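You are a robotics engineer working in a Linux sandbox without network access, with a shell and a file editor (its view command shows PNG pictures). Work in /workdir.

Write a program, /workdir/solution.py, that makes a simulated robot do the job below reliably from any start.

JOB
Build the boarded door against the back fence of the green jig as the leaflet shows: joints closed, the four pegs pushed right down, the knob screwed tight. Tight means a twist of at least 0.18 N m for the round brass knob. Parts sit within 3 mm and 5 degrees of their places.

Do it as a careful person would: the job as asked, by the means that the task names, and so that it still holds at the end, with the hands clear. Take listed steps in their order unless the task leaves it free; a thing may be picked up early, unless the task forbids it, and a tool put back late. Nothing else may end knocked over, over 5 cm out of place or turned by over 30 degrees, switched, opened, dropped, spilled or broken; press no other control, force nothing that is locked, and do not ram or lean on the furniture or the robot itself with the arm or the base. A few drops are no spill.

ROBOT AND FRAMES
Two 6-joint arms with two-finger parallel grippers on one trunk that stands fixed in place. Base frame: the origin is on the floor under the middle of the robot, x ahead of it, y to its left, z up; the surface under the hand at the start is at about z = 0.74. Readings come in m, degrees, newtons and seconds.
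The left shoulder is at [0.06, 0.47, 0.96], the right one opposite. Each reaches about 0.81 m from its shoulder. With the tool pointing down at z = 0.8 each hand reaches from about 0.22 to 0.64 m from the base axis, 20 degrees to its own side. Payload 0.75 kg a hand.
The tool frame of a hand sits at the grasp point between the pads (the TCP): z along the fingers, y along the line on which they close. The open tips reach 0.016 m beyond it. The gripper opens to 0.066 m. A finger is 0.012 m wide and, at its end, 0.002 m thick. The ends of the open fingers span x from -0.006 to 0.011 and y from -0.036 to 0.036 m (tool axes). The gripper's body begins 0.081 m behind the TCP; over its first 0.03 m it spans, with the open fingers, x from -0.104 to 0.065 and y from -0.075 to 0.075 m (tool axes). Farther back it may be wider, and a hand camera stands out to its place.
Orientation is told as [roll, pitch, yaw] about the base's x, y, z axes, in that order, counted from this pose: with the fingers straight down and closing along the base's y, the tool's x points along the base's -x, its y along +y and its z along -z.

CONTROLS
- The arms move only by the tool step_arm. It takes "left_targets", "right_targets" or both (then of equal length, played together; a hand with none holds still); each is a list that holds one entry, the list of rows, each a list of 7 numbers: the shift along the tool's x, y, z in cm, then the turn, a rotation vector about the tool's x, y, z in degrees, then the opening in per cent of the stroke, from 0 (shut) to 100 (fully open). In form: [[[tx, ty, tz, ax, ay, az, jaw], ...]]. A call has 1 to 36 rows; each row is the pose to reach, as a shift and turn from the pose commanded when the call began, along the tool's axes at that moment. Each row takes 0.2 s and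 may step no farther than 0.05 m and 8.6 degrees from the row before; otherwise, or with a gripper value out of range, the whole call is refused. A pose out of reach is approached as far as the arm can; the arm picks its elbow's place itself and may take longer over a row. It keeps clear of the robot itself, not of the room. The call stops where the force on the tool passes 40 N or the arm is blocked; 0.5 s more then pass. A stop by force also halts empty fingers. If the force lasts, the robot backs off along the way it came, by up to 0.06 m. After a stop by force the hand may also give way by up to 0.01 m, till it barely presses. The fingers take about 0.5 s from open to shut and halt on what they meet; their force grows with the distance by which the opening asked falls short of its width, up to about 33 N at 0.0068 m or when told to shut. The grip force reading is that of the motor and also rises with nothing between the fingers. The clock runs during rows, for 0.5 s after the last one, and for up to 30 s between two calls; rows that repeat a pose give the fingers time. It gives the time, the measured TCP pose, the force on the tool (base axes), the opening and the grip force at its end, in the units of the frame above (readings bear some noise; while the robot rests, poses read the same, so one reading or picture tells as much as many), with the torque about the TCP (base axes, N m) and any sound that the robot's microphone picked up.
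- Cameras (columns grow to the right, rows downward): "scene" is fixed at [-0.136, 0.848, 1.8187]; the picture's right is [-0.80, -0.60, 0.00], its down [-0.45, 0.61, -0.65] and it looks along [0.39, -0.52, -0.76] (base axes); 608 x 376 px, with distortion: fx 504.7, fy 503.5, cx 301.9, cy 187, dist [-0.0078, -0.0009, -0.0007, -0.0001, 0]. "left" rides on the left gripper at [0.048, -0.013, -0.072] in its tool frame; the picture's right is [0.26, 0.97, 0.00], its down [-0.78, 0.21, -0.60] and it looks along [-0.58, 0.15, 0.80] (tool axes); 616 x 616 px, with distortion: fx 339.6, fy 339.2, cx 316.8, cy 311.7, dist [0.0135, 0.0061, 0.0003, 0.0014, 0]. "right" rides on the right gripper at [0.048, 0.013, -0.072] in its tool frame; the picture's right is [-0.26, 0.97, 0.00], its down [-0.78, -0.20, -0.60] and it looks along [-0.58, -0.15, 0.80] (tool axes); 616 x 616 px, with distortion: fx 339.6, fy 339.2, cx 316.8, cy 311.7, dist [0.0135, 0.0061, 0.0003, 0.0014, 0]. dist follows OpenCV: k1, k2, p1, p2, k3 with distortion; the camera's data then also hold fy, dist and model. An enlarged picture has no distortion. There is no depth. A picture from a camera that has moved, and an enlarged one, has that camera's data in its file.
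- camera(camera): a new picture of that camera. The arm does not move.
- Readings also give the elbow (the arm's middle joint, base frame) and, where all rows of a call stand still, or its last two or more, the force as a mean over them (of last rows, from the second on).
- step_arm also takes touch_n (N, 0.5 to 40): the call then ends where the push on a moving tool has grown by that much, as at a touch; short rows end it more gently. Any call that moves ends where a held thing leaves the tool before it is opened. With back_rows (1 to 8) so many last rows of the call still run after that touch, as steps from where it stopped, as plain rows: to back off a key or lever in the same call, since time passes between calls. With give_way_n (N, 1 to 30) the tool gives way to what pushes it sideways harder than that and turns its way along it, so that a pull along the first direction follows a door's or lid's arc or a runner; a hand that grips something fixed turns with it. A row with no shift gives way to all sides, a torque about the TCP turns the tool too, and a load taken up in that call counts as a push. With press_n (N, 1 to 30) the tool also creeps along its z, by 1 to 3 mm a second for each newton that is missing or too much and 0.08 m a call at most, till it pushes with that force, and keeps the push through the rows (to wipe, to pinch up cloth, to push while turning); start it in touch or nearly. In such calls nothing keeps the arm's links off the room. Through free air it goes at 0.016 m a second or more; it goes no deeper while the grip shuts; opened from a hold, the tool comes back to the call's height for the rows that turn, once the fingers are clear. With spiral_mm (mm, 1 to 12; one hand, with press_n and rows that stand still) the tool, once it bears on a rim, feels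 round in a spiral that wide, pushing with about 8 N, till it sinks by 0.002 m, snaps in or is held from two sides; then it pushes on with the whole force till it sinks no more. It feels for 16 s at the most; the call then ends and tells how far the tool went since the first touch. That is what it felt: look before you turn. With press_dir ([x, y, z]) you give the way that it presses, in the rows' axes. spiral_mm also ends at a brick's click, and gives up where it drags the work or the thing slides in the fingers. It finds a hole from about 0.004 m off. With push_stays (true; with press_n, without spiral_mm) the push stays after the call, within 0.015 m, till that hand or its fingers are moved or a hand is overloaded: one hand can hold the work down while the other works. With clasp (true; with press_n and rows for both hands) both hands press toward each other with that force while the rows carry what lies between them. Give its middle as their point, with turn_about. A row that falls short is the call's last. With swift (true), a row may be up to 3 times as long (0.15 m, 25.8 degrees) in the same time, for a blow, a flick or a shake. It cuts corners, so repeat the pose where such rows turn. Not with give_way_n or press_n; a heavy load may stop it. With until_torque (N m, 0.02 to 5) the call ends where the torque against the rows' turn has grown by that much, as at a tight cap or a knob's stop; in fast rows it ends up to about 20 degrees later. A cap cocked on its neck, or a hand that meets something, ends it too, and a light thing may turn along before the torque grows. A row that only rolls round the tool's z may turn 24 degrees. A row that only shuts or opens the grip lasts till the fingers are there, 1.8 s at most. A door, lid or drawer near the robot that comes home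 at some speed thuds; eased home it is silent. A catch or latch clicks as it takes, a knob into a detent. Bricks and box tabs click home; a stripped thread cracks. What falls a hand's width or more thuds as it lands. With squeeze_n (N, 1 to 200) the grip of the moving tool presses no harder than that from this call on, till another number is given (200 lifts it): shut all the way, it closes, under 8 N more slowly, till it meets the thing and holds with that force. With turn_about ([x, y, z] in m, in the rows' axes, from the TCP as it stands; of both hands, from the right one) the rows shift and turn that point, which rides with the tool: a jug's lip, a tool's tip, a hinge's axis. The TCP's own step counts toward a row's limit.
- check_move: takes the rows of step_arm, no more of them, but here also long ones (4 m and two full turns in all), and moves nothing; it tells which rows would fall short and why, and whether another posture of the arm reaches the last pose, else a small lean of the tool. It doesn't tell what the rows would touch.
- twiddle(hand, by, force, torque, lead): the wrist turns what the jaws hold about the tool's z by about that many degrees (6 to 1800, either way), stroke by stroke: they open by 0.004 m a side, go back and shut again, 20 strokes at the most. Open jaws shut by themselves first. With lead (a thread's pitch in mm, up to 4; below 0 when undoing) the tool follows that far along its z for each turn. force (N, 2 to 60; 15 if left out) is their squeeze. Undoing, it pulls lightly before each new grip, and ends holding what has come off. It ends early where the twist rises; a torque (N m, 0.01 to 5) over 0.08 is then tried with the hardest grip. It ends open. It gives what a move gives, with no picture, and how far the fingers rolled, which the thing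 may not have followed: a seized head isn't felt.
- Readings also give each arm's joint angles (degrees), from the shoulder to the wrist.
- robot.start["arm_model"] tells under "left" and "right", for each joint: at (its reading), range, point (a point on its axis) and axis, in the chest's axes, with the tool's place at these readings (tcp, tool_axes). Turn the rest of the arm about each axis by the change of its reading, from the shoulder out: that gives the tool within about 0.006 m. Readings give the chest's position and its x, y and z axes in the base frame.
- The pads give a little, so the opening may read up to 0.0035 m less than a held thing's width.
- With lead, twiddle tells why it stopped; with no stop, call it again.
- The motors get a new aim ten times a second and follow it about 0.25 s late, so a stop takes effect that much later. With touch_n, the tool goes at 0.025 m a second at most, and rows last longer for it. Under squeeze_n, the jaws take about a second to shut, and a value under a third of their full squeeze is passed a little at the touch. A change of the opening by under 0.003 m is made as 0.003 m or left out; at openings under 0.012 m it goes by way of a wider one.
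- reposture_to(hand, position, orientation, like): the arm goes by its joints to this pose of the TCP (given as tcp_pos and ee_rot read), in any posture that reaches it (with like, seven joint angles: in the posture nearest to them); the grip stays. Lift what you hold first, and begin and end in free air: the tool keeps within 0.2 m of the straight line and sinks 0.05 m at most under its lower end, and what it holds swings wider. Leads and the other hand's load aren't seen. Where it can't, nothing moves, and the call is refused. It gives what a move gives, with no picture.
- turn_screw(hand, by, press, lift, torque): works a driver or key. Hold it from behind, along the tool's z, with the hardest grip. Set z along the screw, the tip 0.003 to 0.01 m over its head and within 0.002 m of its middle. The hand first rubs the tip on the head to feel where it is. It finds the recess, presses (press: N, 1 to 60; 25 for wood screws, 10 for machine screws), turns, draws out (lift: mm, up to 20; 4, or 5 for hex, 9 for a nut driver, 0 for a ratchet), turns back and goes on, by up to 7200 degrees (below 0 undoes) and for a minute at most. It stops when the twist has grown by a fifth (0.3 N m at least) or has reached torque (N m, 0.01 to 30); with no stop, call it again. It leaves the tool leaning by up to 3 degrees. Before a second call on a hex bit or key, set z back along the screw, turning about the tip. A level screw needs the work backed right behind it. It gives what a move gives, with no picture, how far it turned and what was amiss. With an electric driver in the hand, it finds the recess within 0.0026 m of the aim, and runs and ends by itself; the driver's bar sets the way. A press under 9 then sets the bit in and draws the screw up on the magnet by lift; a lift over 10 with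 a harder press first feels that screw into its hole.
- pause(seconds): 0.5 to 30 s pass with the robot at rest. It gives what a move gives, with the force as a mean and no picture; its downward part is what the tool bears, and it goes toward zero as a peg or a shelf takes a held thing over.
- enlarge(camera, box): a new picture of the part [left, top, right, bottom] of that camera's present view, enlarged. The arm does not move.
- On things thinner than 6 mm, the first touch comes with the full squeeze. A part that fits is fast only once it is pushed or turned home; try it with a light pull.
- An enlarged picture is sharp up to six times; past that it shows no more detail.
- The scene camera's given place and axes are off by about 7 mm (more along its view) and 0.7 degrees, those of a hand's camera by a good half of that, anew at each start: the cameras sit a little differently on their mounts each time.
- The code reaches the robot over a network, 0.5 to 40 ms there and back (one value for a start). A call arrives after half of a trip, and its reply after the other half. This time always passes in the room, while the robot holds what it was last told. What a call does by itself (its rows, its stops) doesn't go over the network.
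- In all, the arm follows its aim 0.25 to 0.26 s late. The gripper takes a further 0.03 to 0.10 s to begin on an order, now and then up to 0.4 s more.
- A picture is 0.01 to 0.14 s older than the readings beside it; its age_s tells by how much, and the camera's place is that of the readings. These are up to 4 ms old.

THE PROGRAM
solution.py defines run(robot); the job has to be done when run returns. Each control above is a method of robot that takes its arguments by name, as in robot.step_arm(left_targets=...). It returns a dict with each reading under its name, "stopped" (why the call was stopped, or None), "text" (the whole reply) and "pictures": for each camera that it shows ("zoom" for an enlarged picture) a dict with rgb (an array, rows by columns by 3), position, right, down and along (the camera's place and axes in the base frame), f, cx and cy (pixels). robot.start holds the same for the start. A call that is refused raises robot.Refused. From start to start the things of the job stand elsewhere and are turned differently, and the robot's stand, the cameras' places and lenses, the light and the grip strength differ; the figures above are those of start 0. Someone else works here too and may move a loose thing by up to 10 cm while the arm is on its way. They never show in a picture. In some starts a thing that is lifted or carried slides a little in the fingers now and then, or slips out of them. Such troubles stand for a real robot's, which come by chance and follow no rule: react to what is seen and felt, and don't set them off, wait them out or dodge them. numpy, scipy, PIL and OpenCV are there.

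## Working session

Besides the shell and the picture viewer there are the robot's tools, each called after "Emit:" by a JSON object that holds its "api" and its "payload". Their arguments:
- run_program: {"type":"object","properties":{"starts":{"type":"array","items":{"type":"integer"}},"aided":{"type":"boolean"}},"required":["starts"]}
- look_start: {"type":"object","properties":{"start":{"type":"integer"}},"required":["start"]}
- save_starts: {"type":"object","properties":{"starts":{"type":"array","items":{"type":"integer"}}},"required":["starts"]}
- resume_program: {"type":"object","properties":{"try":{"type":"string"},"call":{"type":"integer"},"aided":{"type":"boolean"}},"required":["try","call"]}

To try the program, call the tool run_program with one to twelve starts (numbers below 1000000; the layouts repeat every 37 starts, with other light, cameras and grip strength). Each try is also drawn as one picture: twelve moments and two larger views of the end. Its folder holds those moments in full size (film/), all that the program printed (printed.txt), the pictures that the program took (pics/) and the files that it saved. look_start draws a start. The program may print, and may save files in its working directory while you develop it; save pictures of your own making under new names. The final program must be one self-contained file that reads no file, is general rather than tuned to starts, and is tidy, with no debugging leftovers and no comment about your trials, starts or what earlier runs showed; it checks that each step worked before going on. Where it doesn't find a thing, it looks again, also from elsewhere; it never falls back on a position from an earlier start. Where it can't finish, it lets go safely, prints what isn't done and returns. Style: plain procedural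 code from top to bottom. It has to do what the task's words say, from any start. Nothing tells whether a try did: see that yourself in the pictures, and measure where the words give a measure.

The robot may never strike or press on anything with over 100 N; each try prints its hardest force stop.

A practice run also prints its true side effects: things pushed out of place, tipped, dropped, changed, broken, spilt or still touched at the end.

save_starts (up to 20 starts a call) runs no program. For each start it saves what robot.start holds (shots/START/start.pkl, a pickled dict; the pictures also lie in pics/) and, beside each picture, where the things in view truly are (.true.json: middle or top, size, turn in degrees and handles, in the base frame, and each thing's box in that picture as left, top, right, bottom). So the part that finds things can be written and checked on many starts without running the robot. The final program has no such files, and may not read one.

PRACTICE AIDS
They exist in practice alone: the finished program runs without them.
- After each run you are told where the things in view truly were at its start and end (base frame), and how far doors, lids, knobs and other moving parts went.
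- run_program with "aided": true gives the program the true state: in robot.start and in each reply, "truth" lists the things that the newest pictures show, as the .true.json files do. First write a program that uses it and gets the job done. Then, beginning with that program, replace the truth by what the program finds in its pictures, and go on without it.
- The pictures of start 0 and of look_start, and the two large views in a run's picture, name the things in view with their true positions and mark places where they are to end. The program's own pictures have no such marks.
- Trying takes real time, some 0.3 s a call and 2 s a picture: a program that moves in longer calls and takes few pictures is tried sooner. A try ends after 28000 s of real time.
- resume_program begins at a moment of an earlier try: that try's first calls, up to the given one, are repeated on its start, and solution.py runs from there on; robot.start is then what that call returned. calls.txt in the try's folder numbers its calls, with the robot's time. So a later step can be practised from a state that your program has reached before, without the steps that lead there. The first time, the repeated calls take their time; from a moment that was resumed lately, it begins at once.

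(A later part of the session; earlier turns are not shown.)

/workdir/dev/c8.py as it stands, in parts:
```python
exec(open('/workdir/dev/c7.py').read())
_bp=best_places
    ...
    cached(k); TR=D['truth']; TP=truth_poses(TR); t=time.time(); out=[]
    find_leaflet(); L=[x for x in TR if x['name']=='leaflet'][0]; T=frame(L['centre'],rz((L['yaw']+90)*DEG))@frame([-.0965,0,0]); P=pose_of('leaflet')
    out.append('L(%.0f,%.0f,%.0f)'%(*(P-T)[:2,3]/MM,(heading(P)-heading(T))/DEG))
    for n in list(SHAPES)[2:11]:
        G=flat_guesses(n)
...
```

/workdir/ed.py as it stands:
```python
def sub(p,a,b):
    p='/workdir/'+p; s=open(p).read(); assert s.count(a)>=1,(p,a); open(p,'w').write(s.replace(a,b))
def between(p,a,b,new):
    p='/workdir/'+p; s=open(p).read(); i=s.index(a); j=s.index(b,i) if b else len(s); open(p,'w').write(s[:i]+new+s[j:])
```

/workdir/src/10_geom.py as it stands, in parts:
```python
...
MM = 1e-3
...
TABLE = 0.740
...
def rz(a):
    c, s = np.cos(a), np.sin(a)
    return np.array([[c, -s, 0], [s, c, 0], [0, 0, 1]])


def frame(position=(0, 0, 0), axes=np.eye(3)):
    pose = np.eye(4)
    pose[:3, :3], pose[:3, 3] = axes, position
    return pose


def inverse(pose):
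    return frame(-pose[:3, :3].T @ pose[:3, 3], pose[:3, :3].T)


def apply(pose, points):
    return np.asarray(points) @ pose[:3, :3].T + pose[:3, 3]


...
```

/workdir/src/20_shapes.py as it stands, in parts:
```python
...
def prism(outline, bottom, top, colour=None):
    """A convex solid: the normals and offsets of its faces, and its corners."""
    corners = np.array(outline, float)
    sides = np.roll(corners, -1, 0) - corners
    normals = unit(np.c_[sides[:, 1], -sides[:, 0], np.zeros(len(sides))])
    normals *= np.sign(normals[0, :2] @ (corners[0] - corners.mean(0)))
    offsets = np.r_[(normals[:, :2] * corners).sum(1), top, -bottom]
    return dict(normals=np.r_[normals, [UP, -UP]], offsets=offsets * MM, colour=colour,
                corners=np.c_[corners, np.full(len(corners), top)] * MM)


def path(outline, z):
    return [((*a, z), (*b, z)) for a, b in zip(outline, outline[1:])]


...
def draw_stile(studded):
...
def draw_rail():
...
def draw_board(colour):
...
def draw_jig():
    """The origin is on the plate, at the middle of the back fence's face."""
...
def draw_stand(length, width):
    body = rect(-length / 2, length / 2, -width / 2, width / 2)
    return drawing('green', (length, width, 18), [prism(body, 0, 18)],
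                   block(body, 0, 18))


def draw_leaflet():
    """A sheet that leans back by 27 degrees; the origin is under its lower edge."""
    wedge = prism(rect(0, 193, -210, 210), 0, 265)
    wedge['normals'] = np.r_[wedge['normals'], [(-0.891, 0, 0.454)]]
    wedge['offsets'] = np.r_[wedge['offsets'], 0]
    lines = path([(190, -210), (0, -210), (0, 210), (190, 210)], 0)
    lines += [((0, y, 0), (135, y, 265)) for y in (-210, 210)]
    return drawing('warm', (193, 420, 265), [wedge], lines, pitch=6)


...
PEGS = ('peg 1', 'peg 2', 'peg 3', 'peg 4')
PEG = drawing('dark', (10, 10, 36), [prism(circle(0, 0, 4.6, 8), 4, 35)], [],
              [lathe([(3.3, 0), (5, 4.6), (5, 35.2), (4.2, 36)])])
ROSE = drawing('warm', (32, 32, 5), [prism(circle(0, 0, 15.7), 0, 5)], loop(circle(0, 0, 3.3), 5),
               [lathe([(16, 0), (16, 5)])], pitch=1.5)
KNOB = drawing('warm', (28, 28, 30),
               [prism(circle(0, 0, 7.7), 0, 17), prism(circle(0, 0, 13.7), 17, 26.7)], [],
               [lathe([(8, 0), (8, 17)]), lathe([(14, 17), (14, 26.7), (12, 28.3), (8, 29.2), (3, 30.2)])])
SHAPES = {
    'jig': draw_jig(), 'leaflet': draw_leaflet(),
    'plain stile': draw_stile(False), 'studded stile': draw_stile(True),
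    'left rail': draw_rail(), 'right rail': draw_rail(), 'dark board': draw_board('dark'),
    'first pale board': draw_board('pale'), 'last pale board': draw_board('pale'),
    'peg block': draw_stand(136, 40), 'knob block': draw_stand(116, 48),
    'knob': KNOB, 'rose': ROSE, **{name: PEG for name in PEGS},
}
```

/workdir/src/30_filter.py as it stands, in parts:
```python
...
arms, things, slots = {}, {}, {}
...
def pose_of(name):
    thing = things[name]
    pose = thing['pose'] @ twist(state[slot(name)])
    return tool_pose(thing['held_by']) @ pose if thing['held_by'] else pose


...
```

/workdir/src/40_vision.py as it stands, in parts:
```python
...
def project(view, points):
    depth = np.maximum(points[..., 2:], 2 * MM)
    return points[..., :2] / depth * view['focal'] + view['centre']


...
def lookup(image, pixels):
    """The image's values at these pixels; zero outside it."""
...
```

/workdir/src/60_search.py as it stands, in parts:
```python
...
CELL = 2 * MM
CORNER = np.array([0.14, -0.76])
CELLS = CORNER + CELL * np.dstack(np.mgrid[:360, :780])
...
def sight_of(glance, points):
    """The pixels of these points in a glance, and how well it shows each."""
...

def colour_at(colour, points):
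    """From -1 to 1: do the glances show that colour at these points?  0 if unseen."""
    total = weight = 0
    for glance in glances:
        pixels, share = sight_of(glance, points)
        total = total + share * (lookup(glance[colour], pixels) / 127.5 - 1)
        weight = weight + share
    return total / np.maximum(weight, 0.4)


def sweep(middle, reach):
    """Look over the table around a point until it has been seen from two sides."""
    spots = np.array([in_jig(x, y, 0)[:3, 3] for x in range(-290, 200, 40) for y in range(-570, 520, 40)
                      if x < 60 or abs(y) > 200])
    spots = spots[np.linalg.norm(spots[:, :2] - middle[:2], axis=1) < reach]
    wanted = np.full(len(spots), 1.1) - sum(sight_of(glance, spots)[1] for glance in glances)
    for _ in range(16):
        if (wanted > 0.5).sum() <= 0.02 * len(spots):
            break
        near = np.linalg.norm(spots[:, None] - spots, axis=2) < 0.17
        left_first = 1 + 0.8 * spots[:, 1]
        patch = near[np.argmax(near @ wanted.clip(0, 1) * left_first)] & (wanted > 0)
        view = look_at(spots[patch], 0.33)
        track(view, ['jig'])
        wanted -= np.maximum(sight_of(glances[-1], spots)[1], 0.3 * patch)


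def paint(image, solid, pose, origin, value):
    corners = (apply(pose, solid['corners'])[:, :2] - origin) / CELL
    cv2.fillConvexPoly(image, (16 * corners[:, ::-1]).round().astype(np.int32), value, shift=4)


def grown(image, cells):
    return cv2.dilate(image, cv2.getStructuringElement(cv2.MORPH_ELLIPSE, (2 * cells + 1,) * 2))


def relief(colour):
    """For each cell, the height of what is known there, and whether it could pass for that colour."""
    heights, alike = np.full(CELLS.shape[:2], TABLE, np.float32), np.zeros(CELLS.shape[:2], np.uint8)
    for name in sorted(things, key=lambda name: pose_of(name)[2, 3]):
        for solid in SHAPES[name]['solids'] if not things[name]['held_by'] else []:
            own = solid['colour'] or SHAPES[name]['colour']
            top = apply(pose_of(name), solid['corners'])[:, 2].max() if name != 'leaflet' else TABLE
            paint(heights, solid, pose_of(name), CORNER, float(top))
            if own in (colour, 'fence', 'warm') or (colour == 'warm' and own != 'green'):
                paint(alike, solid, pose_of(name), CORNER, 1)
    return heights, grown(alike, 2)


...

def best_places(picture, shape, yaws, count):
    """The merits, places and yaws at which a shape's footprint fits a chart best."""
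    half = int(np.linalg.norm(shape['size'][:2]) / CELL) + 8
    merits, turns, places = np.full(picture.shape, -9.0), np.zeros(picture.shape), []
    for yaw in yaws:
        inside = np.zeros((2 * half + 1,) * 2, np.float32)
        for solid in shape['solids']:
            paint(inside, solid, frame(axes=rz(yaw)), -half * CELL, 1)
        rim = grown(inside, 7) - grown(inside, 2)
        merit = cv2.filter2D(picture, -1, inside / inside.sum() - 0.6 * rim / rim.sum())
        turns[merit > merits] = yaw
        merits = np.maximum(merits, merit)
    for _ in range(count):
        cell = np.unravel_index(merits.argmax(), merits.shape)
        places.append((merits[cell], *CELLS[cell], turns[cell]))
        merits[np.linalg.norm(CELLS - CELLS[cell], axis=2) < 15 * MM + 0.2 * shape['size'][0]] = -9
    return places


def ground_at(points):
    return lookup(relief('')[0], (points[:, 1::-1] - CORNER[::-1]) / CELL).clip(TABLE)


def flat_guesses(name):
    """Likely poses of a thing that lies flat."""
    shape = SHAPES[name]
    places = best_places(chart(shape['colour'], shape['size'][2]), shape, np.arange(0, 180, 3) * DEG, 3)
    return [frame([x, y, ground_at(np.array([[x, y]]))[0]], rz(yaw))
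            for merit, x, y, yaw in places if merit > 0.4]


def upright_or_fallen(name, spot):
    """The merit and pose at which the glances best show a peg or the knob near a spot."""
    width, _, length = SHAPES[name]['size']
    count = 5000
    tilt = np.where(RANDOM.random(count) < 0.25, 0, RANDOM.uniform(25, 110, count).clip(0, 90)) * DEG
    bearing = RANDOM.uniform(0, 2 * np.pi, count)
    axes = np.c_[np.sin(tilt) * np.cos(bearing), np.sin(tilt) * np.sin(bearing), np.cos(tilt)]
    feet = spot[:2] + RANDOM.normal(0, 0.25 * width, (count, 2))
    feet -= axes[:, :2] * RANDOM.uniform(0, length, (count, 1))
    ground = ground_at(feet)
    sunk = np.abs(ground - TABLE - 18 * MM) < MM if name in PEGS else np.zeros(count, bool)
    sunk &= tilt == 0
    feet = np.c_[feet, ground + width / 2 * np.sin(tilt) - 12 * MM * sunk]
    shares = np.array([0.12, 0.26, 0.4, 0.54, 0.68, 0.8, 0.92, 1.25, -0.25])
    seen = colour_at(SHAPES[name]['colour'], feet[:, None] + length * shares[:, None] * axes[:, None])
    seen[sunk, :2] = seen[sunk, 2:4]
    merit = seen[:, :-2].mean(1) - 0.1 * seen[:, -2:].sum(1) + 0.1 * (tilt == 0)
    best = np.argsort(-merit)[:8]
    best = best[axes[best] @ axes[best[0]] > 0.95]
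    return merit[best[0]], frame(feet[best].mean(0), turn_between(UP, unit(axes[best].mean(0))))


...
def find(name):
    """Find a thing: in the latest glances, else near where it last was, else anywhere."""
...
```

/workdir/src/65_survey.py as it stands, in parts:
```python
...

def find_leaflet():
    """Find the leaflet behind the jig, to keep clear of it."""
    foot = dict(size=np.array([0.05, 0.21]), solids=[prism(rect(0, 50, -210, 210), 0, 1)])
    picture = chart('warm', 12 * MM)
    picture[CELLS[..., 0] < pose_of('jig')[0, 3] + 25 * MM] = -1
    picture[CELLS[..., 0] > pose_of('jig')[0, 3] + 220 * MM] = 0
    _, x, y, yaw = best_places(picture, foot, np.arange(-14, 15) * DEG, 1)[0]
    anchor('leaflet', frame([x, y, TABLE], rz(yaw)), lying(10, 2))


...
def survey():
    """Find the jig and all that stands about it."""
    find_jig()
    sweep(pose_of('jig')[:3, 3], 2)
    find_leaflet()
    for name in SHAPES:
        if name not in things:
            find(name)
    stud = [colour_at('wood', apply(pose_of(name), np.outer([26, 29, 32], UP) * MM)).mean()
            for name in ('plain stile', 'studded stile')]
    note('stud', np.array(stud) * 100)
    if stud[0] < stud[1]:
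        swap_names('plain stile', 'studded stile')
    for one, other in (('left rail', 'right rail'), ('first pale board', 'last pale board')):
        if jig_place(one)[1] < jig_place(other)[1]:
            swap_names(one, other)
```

```bash
cd /workdir; export OMP_NUM_THREADS=1; python3 - <<'E'
import sys; sys.path.insert(0,'/workdir')
from ed import *
sub('src/20_shapes.py',"corners=np.c_[corners, np.full(len(corners), top)] * MM)","corners=np.array([(*corner, z) for z in (top, bottom) for corner in corners]) * MM)")
sub('src/20_shapes.py',"    wedge['offsets'] = np.r_[wedge['offsets'], 0]\n","    wedge['offsets'] = np.r_[wedge['offsets'], 0]\n    wedge['corners'][:4, 0] = 135 * MM\n")
between('src/60_search.py','def colour_at','def sweep','''def fill(image, corners, value):
    hull = cv2.convexHull((16 * corners).clip(-1e5, 1e5).round().astype(np.int32))
    cv2.fillConvexPoly(image, hull, value, shift=4)


def known_solids():
    """The colour and the corners of each solid that stands on the table, the low ones first."""
    solids = [(solid['colour'] or SHAPES[name]['colour'], apply(pose_of(name), solid['corners']))
              for name in things if not things[name]['held_by'] for solid in SHAPES[name]['solids']]
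    return sorted(solids, key=lambda solid: solid[1][:, 2].max())


def unexplained(colour):
    """The glances, less those parts where a known thing could pass for that colour."""
    alike = [corners + 3 * MM * np.sign(corners - corners.mean(0)) for own, corners in known_solids()
             if own in (colour, 'fence', 'warm') or (colour == 'warm' and own != 'green')]
    rest = [dict(glance, clear=glance['clear'].copy()) for glance in glances]
    for glance in rest:
        for corners in alike:
            seen = apply(inverse(glance['camera']), corners)
            if seen[:, 2].max() > 0.03:
                fill(glance['clear'], project(glance, seen), 0)
    return rest


def colour_at(views, colour, points):
    """From -1 to 1: do the views show that colour at these points?  0 if unseen."""
    total = weight = 0
    for view in views:
        pixels, share = sight_of(view, points)
        total = total + share * (lookup(view[colour], pixels) / np.float32(127.5) - 1)
        weight = weight + share
    return total / np.maximum(weight, 0.6)


''')
between('src/60_search.py','def paint','def grown','')
between('src/60_search.py','def relief','def best_places','''def relief():
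    """For each cell, the height of the table or of the low things that are known there."""
    heights = np.full(CELLS.shape[:2], TABLE, np.float32)
    for _, corners in known_solids():
        if corners[:, 2].max() < TABLE + 34 * MM:
            fill(heights, (corners[:, 1::-1] - CORNER[::-1]) / CELL, corners[:, 2].max())
    return heights


def ground_at(points):
    return lookup(relief(), (points[:, 1::-1] - CORNER[::-1]) / CELL).clip(TABLE)


def chart(colour, rise):
    """Where that colour is, so high over the ground, apart from the known things."""
    picture = colour_at(unexplained(colour), colour, np.dstack([CELLS, relief() + rise]))
    if 'jig' in things:
        x, y = (CELLS - pose_of('jig')[:2, 3]).transpose(2, 0, 1)
        picture[(x < -0.34) | (y < -0.64) | (y > 0.56)] = -1
    return picture.astype(np.float32)


''')
sub('src/60_search.py',"            paint(inside, solid, frame(axes=rz(yaw)), -half * CELL, 1)","            fill(inside, (solid['corners'] @ rz(yaw).T)[:, 1::-1] / CELL + half, 1)")
between('src/60_search.py','def ground_at(points):\n    return lookup(relief(\'\')','def flat_guesses','')
sub('src/60_search.py',"    seen = colour_at(SHAPES[name]['colour'], feet","    seen = colour_at(unexplained(colour), colour, feet")
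sub('src/60_search.py',"    width, _, length = SHAPES[name]['size']\n    count","    (width, _, length), colour = SHAPES[name]['size'], SHAPES[name]['colour']\n    count")
sub('src/65_survey.py',"colour_at('wood',","colour_at(glances, 'wood',")
between('src/65_survey.py',"    foot = dict(size","    _, x, y, yaw","""    picture = chart('warm', 12 * MM)
    picture[CELLS[..., 0] > pose_of('jig')[0, 3] + 200 * MM] = 0
    foot = dict(SHAPES['leaflet'], size=np.array([0.2, 0.21]))
""")
sub('src/65_survey.py',"""    find_leaflet()
    for name in SHAPES:
        if name not in things:
            find(name)
""","""    for name in list(SHAPES)[1:]:
        if name == 'leaflet':
            find_leaflet()
        else:
            find(name)
""")
between('src/20_shapes.py',"SHAPES = {",None,"""SHAPES = {
    'jig': draw_jig(),
    'plain stile': draw_stile(False), 'studded stile': draw_stile(True),
    'left rail': draw_rail(), 'right rail': draw_rail(), 'dark board': draw_board('dark'),
    'leaflet': draw_leaflet(),
    'first pale board': draw_board('pale'), 'last pale board': draw_board('pale'),
    'peg block': draw_stand(136, 40), 'knob block': draw_stand(116, 48),
    'knob': KNOB, 'rose': ROSE, **{name: PEG for name in PEGS},
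}


""")
s=open('/workdir/dev/c8.py').read()
s=s.replace("""    find_leaflet(); L=""","""    def LL():
     find_leaflet(); L=""").replace("    out.append('L(","     out.append('L(").replace("list(SHAPES)[2:11]:","list(SHAPES)[1:11]:\n        if n=='leaflet': LL(); continue")
open('/workdir/dev/c8.py','w').write(s)
E
(timeout 550 python3 dev/c8.py 0 1 2 3 4 5 6 7 8 9 > /tmp/a.txt 2>&1 &  timeout 550 python3 dev/c8.py 10 11 12 13 14 15 16 17 18 19 > /tmp/b.txt 2>&1; wait); cat /tmp/a.txt /tmp/b.txt | sed 's/ps.*db [^ ]*//; s/tilt /t/g'
```

```text
0  L(-8,-1,0) fpb 1.4(1,0) lpb 1.2(2,-1) pb 1.1(10,5) kb 1.0(11,2) 10s
     (629,379) e3 t0/0 (630,414) e3 t0/0 (634,483) e2 t0/0 (634,450) e2 t0/0 16s
1  L(-7,3,1) fpb 1.4(4,0) lpb 1.4(8,2) pb 1.1(13,-2) kb 0.8(5,0) 10s
     (585,335) e9 t0/0 (344,434) e262 t29/0 (667,336) e16 t28/0 (688,270) e10 t0/0 16s
2  L(0,2,0) fpb 1.4(1,-1) lpb 1.4(1,-1) pb 1.1(1,-1) kb 0.9(5,-1) 11s
     (573,342) e4 t0/0 (285,401) e284 t90/0 (570,376) e4 t0/0 (301,399) e267 t0/0 16s
3  L(-0,3,0) fpb 1.3(3,1) lpb 1.2(2,1) pb 1.3(1,0) kb 0.8(3,0) 10s
     (681,295) e5 t0/0 (616,339) e4 t0/0 (563,476) e4 t0/0 (555,508) e4 t0/0 15s
4  L(-2,0,1) fpb 1.4(2,1) lpb 1.4(4,-1) pb 1.3(2,0) kb 0.9(4,0) 10s
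     (588,444) e4 t0/0 (597,411) e3 t0/0 (578,476) e4 t0/0 (526,337) e1 t0/0 15s
5  L(1,1,1) fpb 1.4(5,1) lpb 1.4(6,-1) pb 1.3(5,1) kb 0.9(2,-1) 10s
     (736,345) e6 t0/0 (578,315) e5 t0/0 (623,675) e174 t30/0 (616,671) e168 t0/0 15s
6  L(-2,3,0) fpb 1.4(4,0) lpb 1.2(1,1) pb 1.2(5,0) kb 0.9(4,0) 10s
     (563,336) e8 t0/0 (570,301) e9 t0/0 (577,268) e10 t0/0 (497,393) e89 t75/0 15s
7  L(154,36,-15) fpb 1.3(8,-1) lpb 1.1(1,0) pb 1.4(4,0) kb 0.9(8,1) 10s
     (726,356) e3 t0/0 (659,498) e4 t0/0 (598,392) e1 t0/0 (848,116) e266 t88/0 15s
8  L(-4,-1,0) fpb 1.4(4,1) lpb 1.4(5,1) pb 1.2(4,-2) kb 0.9(2,2) 11s
     (584,445) e3 t0/0 (579,411) e3 t0/0 (502,557) e140 t34/0 (571,375) e2 t0/0 16s
9  L(-10,2,0) fpb 1.4(5,1) lpb 1.4(7,1) pb 1.2(11,2) kb 0.9(16,9) 10s
     (523,141) e5 t0/0 (590,354) e8 t0/0 (587,388) e5 t0/0 (598,320) e6 t0/0 15s
10  L(-4,2,1) fpb 1.4(1,1) lpb 1.4(0,0) pb 1.3(3,0) kb 0.8(2,-1) 10s
     (713,361) e2 t0/0 (685,298) e3 t0/0 (634,385) e3 t0/0 (635,350) e2 t0/0 16s
11  L(2,-1,-1) fpb 1.4(2,0) lpb 1.0(10,2) pb 1.3(8,2) kb 0.8(2,-1) 11s
     (525,516) e14 t0/0 (527,481) e15 t0/0 (599,343) e13 t0/0 (582,285) e14 t0/0 16s
12  L(-5,0,0) fpb 1.4(11,1) lpb 1.4(7,-1) pb 1.3(3,2) kb 0.9(5,9) 11s
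     (702,303) e9 t0/0 (668,156) e7 t0/0 (636,286) e9 t0/0 (636,319) e7 t0/0 16s
13  L(-4,2,0) fpb 1.5(5,0) lpb 1.4(2,1) pb 1.2(8,-1) kb 0.8(3,-2) 10s
     (482,275) e4 t0/0 (631,270) e6 t0/0 (263,419) e265 t47/0 (616,301) e5 t0/0 15s
14  L(184,15,-9) fpb 1.4(1,0) lpb 1.4(9,2) pb 1.3(5,2) kb 0.9(12,0) 10s
     (695,364) e2 t0/0 (633,229) e1 t0/0 (629,325) e3 t0/0 (636,358) e3 t0/0 15s
15  L(-6,-4,-1) fpb 1.4(4,0) lpb 1.3(6,-1) pb 1.3(4,-2) kb 1.0(10,-2) 10s
     (668,341) e4 t0/0 (563,417) e3 t31/42 (594,346) e4 t0/0 (592,380) e4 t0/0 15s
16  L(-2,-14,12) fpb 1.5(6,-1) lpb 1.4(6,0) pb 1.4(9,1) kb 0.8(12,9) 10s
     (639,441) e5 t0/0 (649,407) e5 t0/0 (659,372) e7 t0/0 (696,346) e7 t0/0 15s
17  L(109,13,-7) fpb 1.5(2,-1) lpb 1.5(3,-1) pb 1.2(7,1) kb 1.0(8,1) 10s
     (584,364) e1 t0/0 (653,273) e4 t0/0 (581,330) e1 t0/0 (787,-150) e440 t54/0 15s
18  L(-11,-2,2) fpb 1.4(2,2) lpb 1.3(5,0) pb 1.4(7,2) kb 0.9(4,-1) 11s
     (602,292) e6 t39/37 (558,432) e5 t0/0 (323,509) e251 t28/0 (303,505) e270 t33/0 16s
19  L(-1,2,0) fpb 1.4(1,0) lpb 1.2(0,2) pb 1.4(2,-1) kb 0.9(3,-2) 10s
     (698,221) e5 t0/0 (529,277) e0 t0/0 (689,225) e5 t0/0 (576,338) e3 t0/0 15s
```

```bash
cd /workdir && ls && wc -l src/*.py dev/*.py && cat mk && cat src/10_geom.py src/20_shapes.py
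```

```text
__pycache__
dev
ed.py
mk
pics
runs
sh.py
shots
solution.py
src
src_bak1
src_bak2
start0
   139 src/10_geom.py
   168 src/20_shapes.py
   109 src/30_filter.py
   299 src/40_vision.py
   161 src/50_motion.py
   165 src/55_plan.py
   287 src/60_search.py
    55 src/65_survey.py
   219 src/70_bars.py
   226 src/80_round.py
    15 dev/a2.py
     7 dev/a3.py
    53 dev/a4.py
    30 dev/a5.py
    16 dev/a6.py
    24 dev/a7.py
    77 dev/a8.py
    36 dev/base0.py
    15 dev/c1.py
     9 dev/c2.py
    31 dev/c3.py
    11 dev/c4.py
    15 dev/c5.py
    14 dev/c6.py
    18 dev/c7.py
    23 dev/c8.py
    34 dev/e1.py
    26 dev/e2.py
    29 dev/e3.py
    36 dev/e4.py
    40 dev/fitdim.py
    21 dev/j1.py
    40 dev/j2.py
    22 dev/j3.py
    17 dev/k1.py
    15 dev/k2.py
    25 dev/kin0.py
    53 dev/lib.py
     7 dev/pp.py
    15 dev/sheet.py
    23 dev/t1.py
    32 dev/t2.py
    39 dev/t3.py
    13 dev/t4.py
    18 dev/t5.py
    13 dev/t6.py
    26 dev/t7.py
     7 dev/t8.py
     7 dev/v1.py
   135 dev/vis0.py
    94 dev/wrap.py
    17 dev/x1.py
    14 dev/x2.py
    44 dev/x3.py
    19 dev/x4.py
  3103 total
#!/bin/sh
cd /workdir; cat src/*.py dev/wrap.py dev/$1.py > solution.py; python3 -m py_compile solution.py
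"""Builds the boarded door in the green jig.

Everything is seen with the two hand cameras.  Edge models of the things are
fitted to the pictures, and one Kalman filter holds the poses of the things
together with the errors of the arms.  Lengths are in metres and angles in
radians, except in the drawings of the parts, which are in millimetres.
"""
import cv2
import numpy as np
from scipy.spatial.transform import Rotation

MM = 1e-3
DEG = np.pi / 180
HANDS = ('left', 'right')
SIDE = {'left': 1, 'right': -1}
TABLE = 0.740
PLATE = TABLE + 12 * MM
UP = np.array([0.0, 0.0, 1.0])
RANDOM = np.random.default_rng(0)


class Trouble(Exception):
    """A step that could not be done."""


# ---------------------------------------------------------------- geometry

def rx(a):
    c, s = np.cos(a), np.sin(a)
    return np.array([[1, 0, 0], [0, c, -s], [0, s, c]])


def ry(a):
    c, s = np.cos(a), np.sin(a)
    return np.array([[c, 0, s], [0, 1, 0], [-s, 0, c]])


def rz(a):
    c, s = np.cos(a), np.sin(a)
    return np.array([[c, -s, 0], [s, c, 0], [0, 0, 1]])


def frame(position=(0, 0, 0), axes=np.eye(3)):
    pose = np.eye(4)
    pose[:3, :3], pose[:3, 3] = axes, position
    return pose


def inverse(pose):
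    return frame(-pose[:3, :3].T @ pose[:3, 3], pose[:3, :3].T)


def apply(pose, points):
    return np.asarray(points) @ pose[:3, :3].T + pose[:3, 3]


def shifted(pose, shift):
    return frame(pose[:3, 3] + shift, pose[:3, :3])


def twist(step):
    """The pose given by a shift and a rotation vector."""
    return frame(step[:3], Rotation.from_rotvec(step[3:]).as_matrix())


def untwist(pose):
    return np.r_[pose[:3, 3], Rotation.from_matrix(pose[:3, :3]).as_rotvec()]


def unit(vector):
    return vector / (np.linalg.norm(vector, axis=-1, keepdims=True) + 1e-12)


def wrap(angle):
    return (angle + np.pi) % (2 * np.pi) - np.pi


def heading(pose):
    return np.arctan2(pose[1, 0], pose[0, 0])


def turn_between(start, end):
    """The shortest rotation that takes one unit vector to another."""
    normal = np.cross(start, end)
    angle = np.arctan2(np.linalg.norm(normal), start @ end)
    return Rotation.from_rotvec(angle * unit(normal)).as_matrix()


def spread(shift_mm, turn_deg):
    """Standard deviations of a pose, each given for all axes or for each."""
    return np.r_[np.ones(3) * shift_mm * MM, np.ones(3) * turn_deg * DEG]


def lying(shift_mm, turn_deg):
    """Standard deviations for a thing that lies flat on a known surface."""
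    return spread(np.array([shift_mm, shift_mm, 0.1]), np.array([0.05, 0.05, turn_deg]))


# -------------------------------------------------------------- kinematics

SHOULDER = {hand: np.array([0.06, 0.47 * SIDE[hand], 0.96]) for hand in HANDS}
ELBOW = np.array([0.05955, 0, 0.3])
UPPER_ARM, FOREARM, WRIST = np.linalg.norm(ELBOW), 0.3, 0.1997
ELBOW_BEND = np.arctan2(ELBOW[0], ELBOW[2])
JOINT_LOW = np.array([-150, -90, 30, -100, 12, -170]) * DEG
JOINT_HIGH = np.array([150, 67, 165, 100, 122, 170]) * DEG
DOWN = np.diag([-1.0, 1.0, -1.0])


def forward(hand, q):
    axes = rz(q[0]) @ ry(q[1])
    point = SHOULDER[hand] + axes @ ELBOW
    axes = axes @ ry(q[2])
    point = point + FOREARM * axes[:, 2]
    axes = axes @ rz(q[3]) @ ry(q[4]) @ rz(q[5])
    return frame(point + WRIST * axes[:, 2], axes)


def joints(hand, pose):
    """Joint angles for a pose; the arm is straight for one out of reach."""
    wrist = pose[:3, 3] - WRIST * pose[:3, 2] - SHOULDER[hand]
    reach = np.linalg.norm(wrist)
    squares = UPPER_ARM ** 2 - FOREARM ** 2 + reach ** 2
    lift = np.arccos(min(1, squares / (2 * UPPER_ARM * reach)))
    fold = np.arcsin(min(1, UPPER_ARM * np.sin(lift) / FOREARM))
    q0 = np.arctan2(wrist[1], wrist[0])
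    q1 = np.arctan2(np.hypot(*wrist[:2]), wrist[2]) - lift - ELBOW_BEND
    q2 = lift + fold + ELBOW_BEND
    rest = (rz(q0) @ ry(q1 + q2)).T @ pose[:3, :3]
    return np.array([q0, q1, q2, np.arctan2(rest[1, 2], rest[0, 2]),
                     np.arccos(np.clip(rest[2, 2], -1, 1)),
                     np.arctan2(rest[2, 1], -rest[2, 0])])


def read_pose(reply, hand):
    turn = Rotation.from_euler('xyz', reply[hand + '_ee_rot'], degrees=True)
    return frame(reply[hand + '_tcp_pos'], turn.as_matrix() @ DOWN)


# --------------------------------------------------- drawings of the things
# A part has its origin under its middle and its length along x.  Mortises and
# grooves are on its +y side.

def rect(x0, x1, y0, y1):
    return [(x0, y0), (x1, y0), (x1, y1), (x0, y1)]


def circle(x, y, radius, count=16):
    turns = np.arange(count) * 2 * np.pi / count
    return [(x + radius * np.cos(a), y + radius * np.sin(a)) for a in turns]


def prism(outline, bottom, top, colour=None):
    """A convex solid: the normals and offsets of its faces, and its corners."""
    corners = np.array(outline, float)
    sides = np.roll(corners, -1, 0) - corners
    normals = unit(np.c_[sides[:, 1], -sides[:, 0], np.zeros(len(sides))])
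    normals *= np.sign(normals[0, :2] @ (corners[0] - corners.mean(0)))
    offsets = np.r_[(normals[:, :2] * corners).sum(1), top, -bottom]
    return dict(normals=np.r_[normals, [UP, -UP]], offsets=offsets * MM, colour=colour,
                corners=np.array([(*corner, z) for z in (top, bottom) for corner in corners]) * MM)


def path(outline, z):
    return [((*a, z), (*b, z)) for a, b in zip(outline, outline[1:])]


def loop(outline, z):
    return path(outline + outline[:1], z)


def posts(outline, bottom, top):
    return [((*corner, bottom), (*corner, top)) for corner in outline]


def block(outline, bottom, top):
    return (loop(outline, bottom) + loop(outline, top)
            + posts(outline, bottom, top))


def lathe(profile):
    """Points on a convex turned body, given as (radius, height) pairs."""
    return MM * np.array([(*point, z) for radius, z in profile
                          for point in circle(0, 0, radius, 48)])


def along_lines(lines, pitch):
    """Evenly spaced points on straight lines, and the lines' directions."""
    points, ways = [np.zeros((0, 3))], [np.zeros((0, 3))]
    for start, end in np.array(lines, float):
        count = max(1, round(np.linalg.norm(end - start) / pitch))
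        shares = (np.arange(count)[:, None] + 0.5) / count
        points.append(start + shares * (end - start))
        ways.append(np.tile(unit(end - start), (count, 1)))
    return np.vstack(points) * MM, np.vstack(ways)


def drawing(colour, size, solids, lines, turned=(), pitch=3):
    points, ways = along_lines(lines, pitch)
    return dict(colour=colour, size=np.array(size) * MM, solids=solids,
                points=points, ways=ways, turned=list(turned))


def draw_stile(studded):
    body = rect(-130, 130, -20, 20)
    lines = block(body, 0, 20)
    for x in (-110, 110):
        lines += loop(circle(x, 5, 4.9), 20)
        mouth = [(a, 20, z) for a, z in rect(x - 13, x + 13, 5.5, 14.5)]
        lines += list(zip(mouth, mouth[1:] + mouth[:1]))
    stud = [lathe([(3, 20), (3, 34), (2, 35)])] if studded else []
    return drawing('wood', (260, 40, 20), [prism(body, 0, 20)], lines, stud)


def draw_rail():
    body = rect(-60, 60, -20, 20)
    solids = [prism(body, 0, 20)]
    lines = loop(body, 0) + loop(body, 20) + posts(body[:2], 0, 20)
    lines += path(body[2:], 6.3) + path(body[2:], 13.7)
    for end in (-1, 1):
        tenon = [(end * x, y) for x, y in ((60, -12), (87, -12), (90, -9),
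                                           (90, 9), (87, 12), (60, 12))]
        solids.append(prism(tenon, 6.7, 13.3))
        lines += loop(tenon, 13.3) + path(tenon, 6.7)
        lines += loop(circle(end * 75, 0, 5), 13.3)
    return drawing('wood', (180, 40, 20), solids, lines)


def draw_board(colour):
    body = [(-89.4, -17.5), (-87, -20), (87, -20), (89.4, -17.5)]
    body += [(-x, -y) for x, y in body]
    top = rect(-89.4, 89.4, -17.7, 17.7)
    lines = loop(body, 0) + path(body[1:3], 13.8) + path(body[5:7], 13.8)
    lines += path(top[1:3], 16) + path([top[3], top[0]], 16)
    for end in (-1, 1):
        lines += path([(end * 89.4, -20), (end * 96.2, -20)], 11.3)
        lines += path([(end * 89.4, 20), (end * 96.2, 20)], 11.3)
        for z in (7, 13):
            lines += path([(end * 96.2, -17), (end * 96.2, 17)], z)
    solids = [prism(body, 0, 13.8), prism(top, 0, 16), prism(rect(-96.2, 96.2, -17, 17), 7, 13),
              prism(rect(-96.2, 96.2, -20, 20), 8.7, 11.3)]
    return drawing(colour, (192, 40, 16), solids, lines)


def draw_jig():
    """The origin is on the plate, at the middle of the back fence's face."""
    plate, back = rect(-265, 19.5, -152, 152), rect(0, 19.5, -152, 152)
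    solids = [prism(plate, -12, 0), prism(back, 0, 14.6, 'fence')]
    lines = block(plate, -12, 0) + loop(back, 14.6) + posts(back, 0, 14.6)
    lines += path([(0, -131), (0, 131)], 0)
    for side in (-1, 1):
        fence = [(x, side * y) for x, y in ((0, 130.8), (-120, 130.8), (-140.3, 136.2),
                                            (-140.3, 151.5), (0, 151.5))]
        solids.append(prism(fence, 0, 7.7, 'fence'))
        lines += path(fence, 7.7) + path(fence[:4], 0) + posts(fence[2:4], 0, 7.7)
    return drawing('green', (285, 304, 15), solids, lines, pitch=4)


def draw_stand(length, width):
    body = rect(-length / 2, length / 2, -width / 2, width / 2)
    return drawing('green', (length, width, 18), [prism(body, 0, 18)],
                   block(body, 0, 18))


def draw_leaflet():
    """A sheet that leans back by 27 degrees; the origin is under its lower edge."""
    wedge = prism(rect(0, 193, -210, 210), 0, 265)
    wedge['normals'] = np.r_[wedge['normals'], [(-0.891, 0, 0.454)]]
    wedge['offsets'] = np.r_[wedge['offsets'], 0]
    wedge['corners'][:4, 0] = 135 * MM
    lines = path([(190, -210), (0, -210), (0, 210), (190, 210)], 0)
    lines += [((0, y, 0), (135, y, 265)) for y in (-210, 210)]
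    return drawing('warm', (193, 420, 265), [wedge], lines, pitch=6)


# The corners of a finger at its tip and 40 mm behind it, in the tool's axes.
FINGER_TIP = MM * np.array([(-1.34, 0.17, 16), (8.29, 0.17, 16),
                            (8.29, 1.97, 16), (-1.34, 1.97, 16)])
FINGER_ROOT = MM * np.array([(-15.3, 3.94, -24), (17.5, 4.32, -24),
                             (16.59, 18.84, -24), (-15.3, 12, -24)])


def finger(opening, side, share):
    """The section of a finger at that share of the way from tip to root."""
    corners = FINGER_TIP + share * (FINGER_ROOT - FINGER_TIP)
    return (corners + [0, 0.49 * opening, 0]) * [1, side, 1]


PEGS = ('peg 1', 'peg 2', 'peg 3', 'peg 4')
PEG = drawing('dark', (10, 10, 36), [prism(circle(0, 0, 4.6, 8), 4, 35)], [],
              [lathe([(3.3, 0), (5, 4.6), (5, 35.2), (4.2, 36)])])
ROSE = drawing('warm', (32, 32, 5), [prism(circle(0, 0, 15.7), 0, 5)], loop(circle(0, 0, 3.3), 5),
               [lathe([(16, 0), (16, 5)])], pitch=1.5)
KNOB = drawing('warm', (28, 28, 30),
               [prism(circle(0, 0, 7.7), 0, 17), prism(circle(0, 0, 13.7), 17, 26.7)], [],
               [lathe([(8, 0), (8, 17)]), lathe([(14, 17), (14, 26.7), (12, 28.3), (8, 29.2), (3, 30.2)])])
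SHAPES = {
    'jig': draw_jig(),
    'plain stile': draw_stile(False), 'studded stile': draw_stile(True),
    'left rail': draw_rail(), 'right rail': draw_rail(), 'dark board': draw_board('dark'),
    'leaflet': draw_leaflet(),
    'first pale board': draw_board('pale'), 'last pale board': draw_board('pale'),
    'peg block': draw_stand(136, 40), 'knob block': draw_stand(116, 48),
    'knob': KNOB, 'rose': ROSE, **{name: PEG for name in PEGS},
}
```

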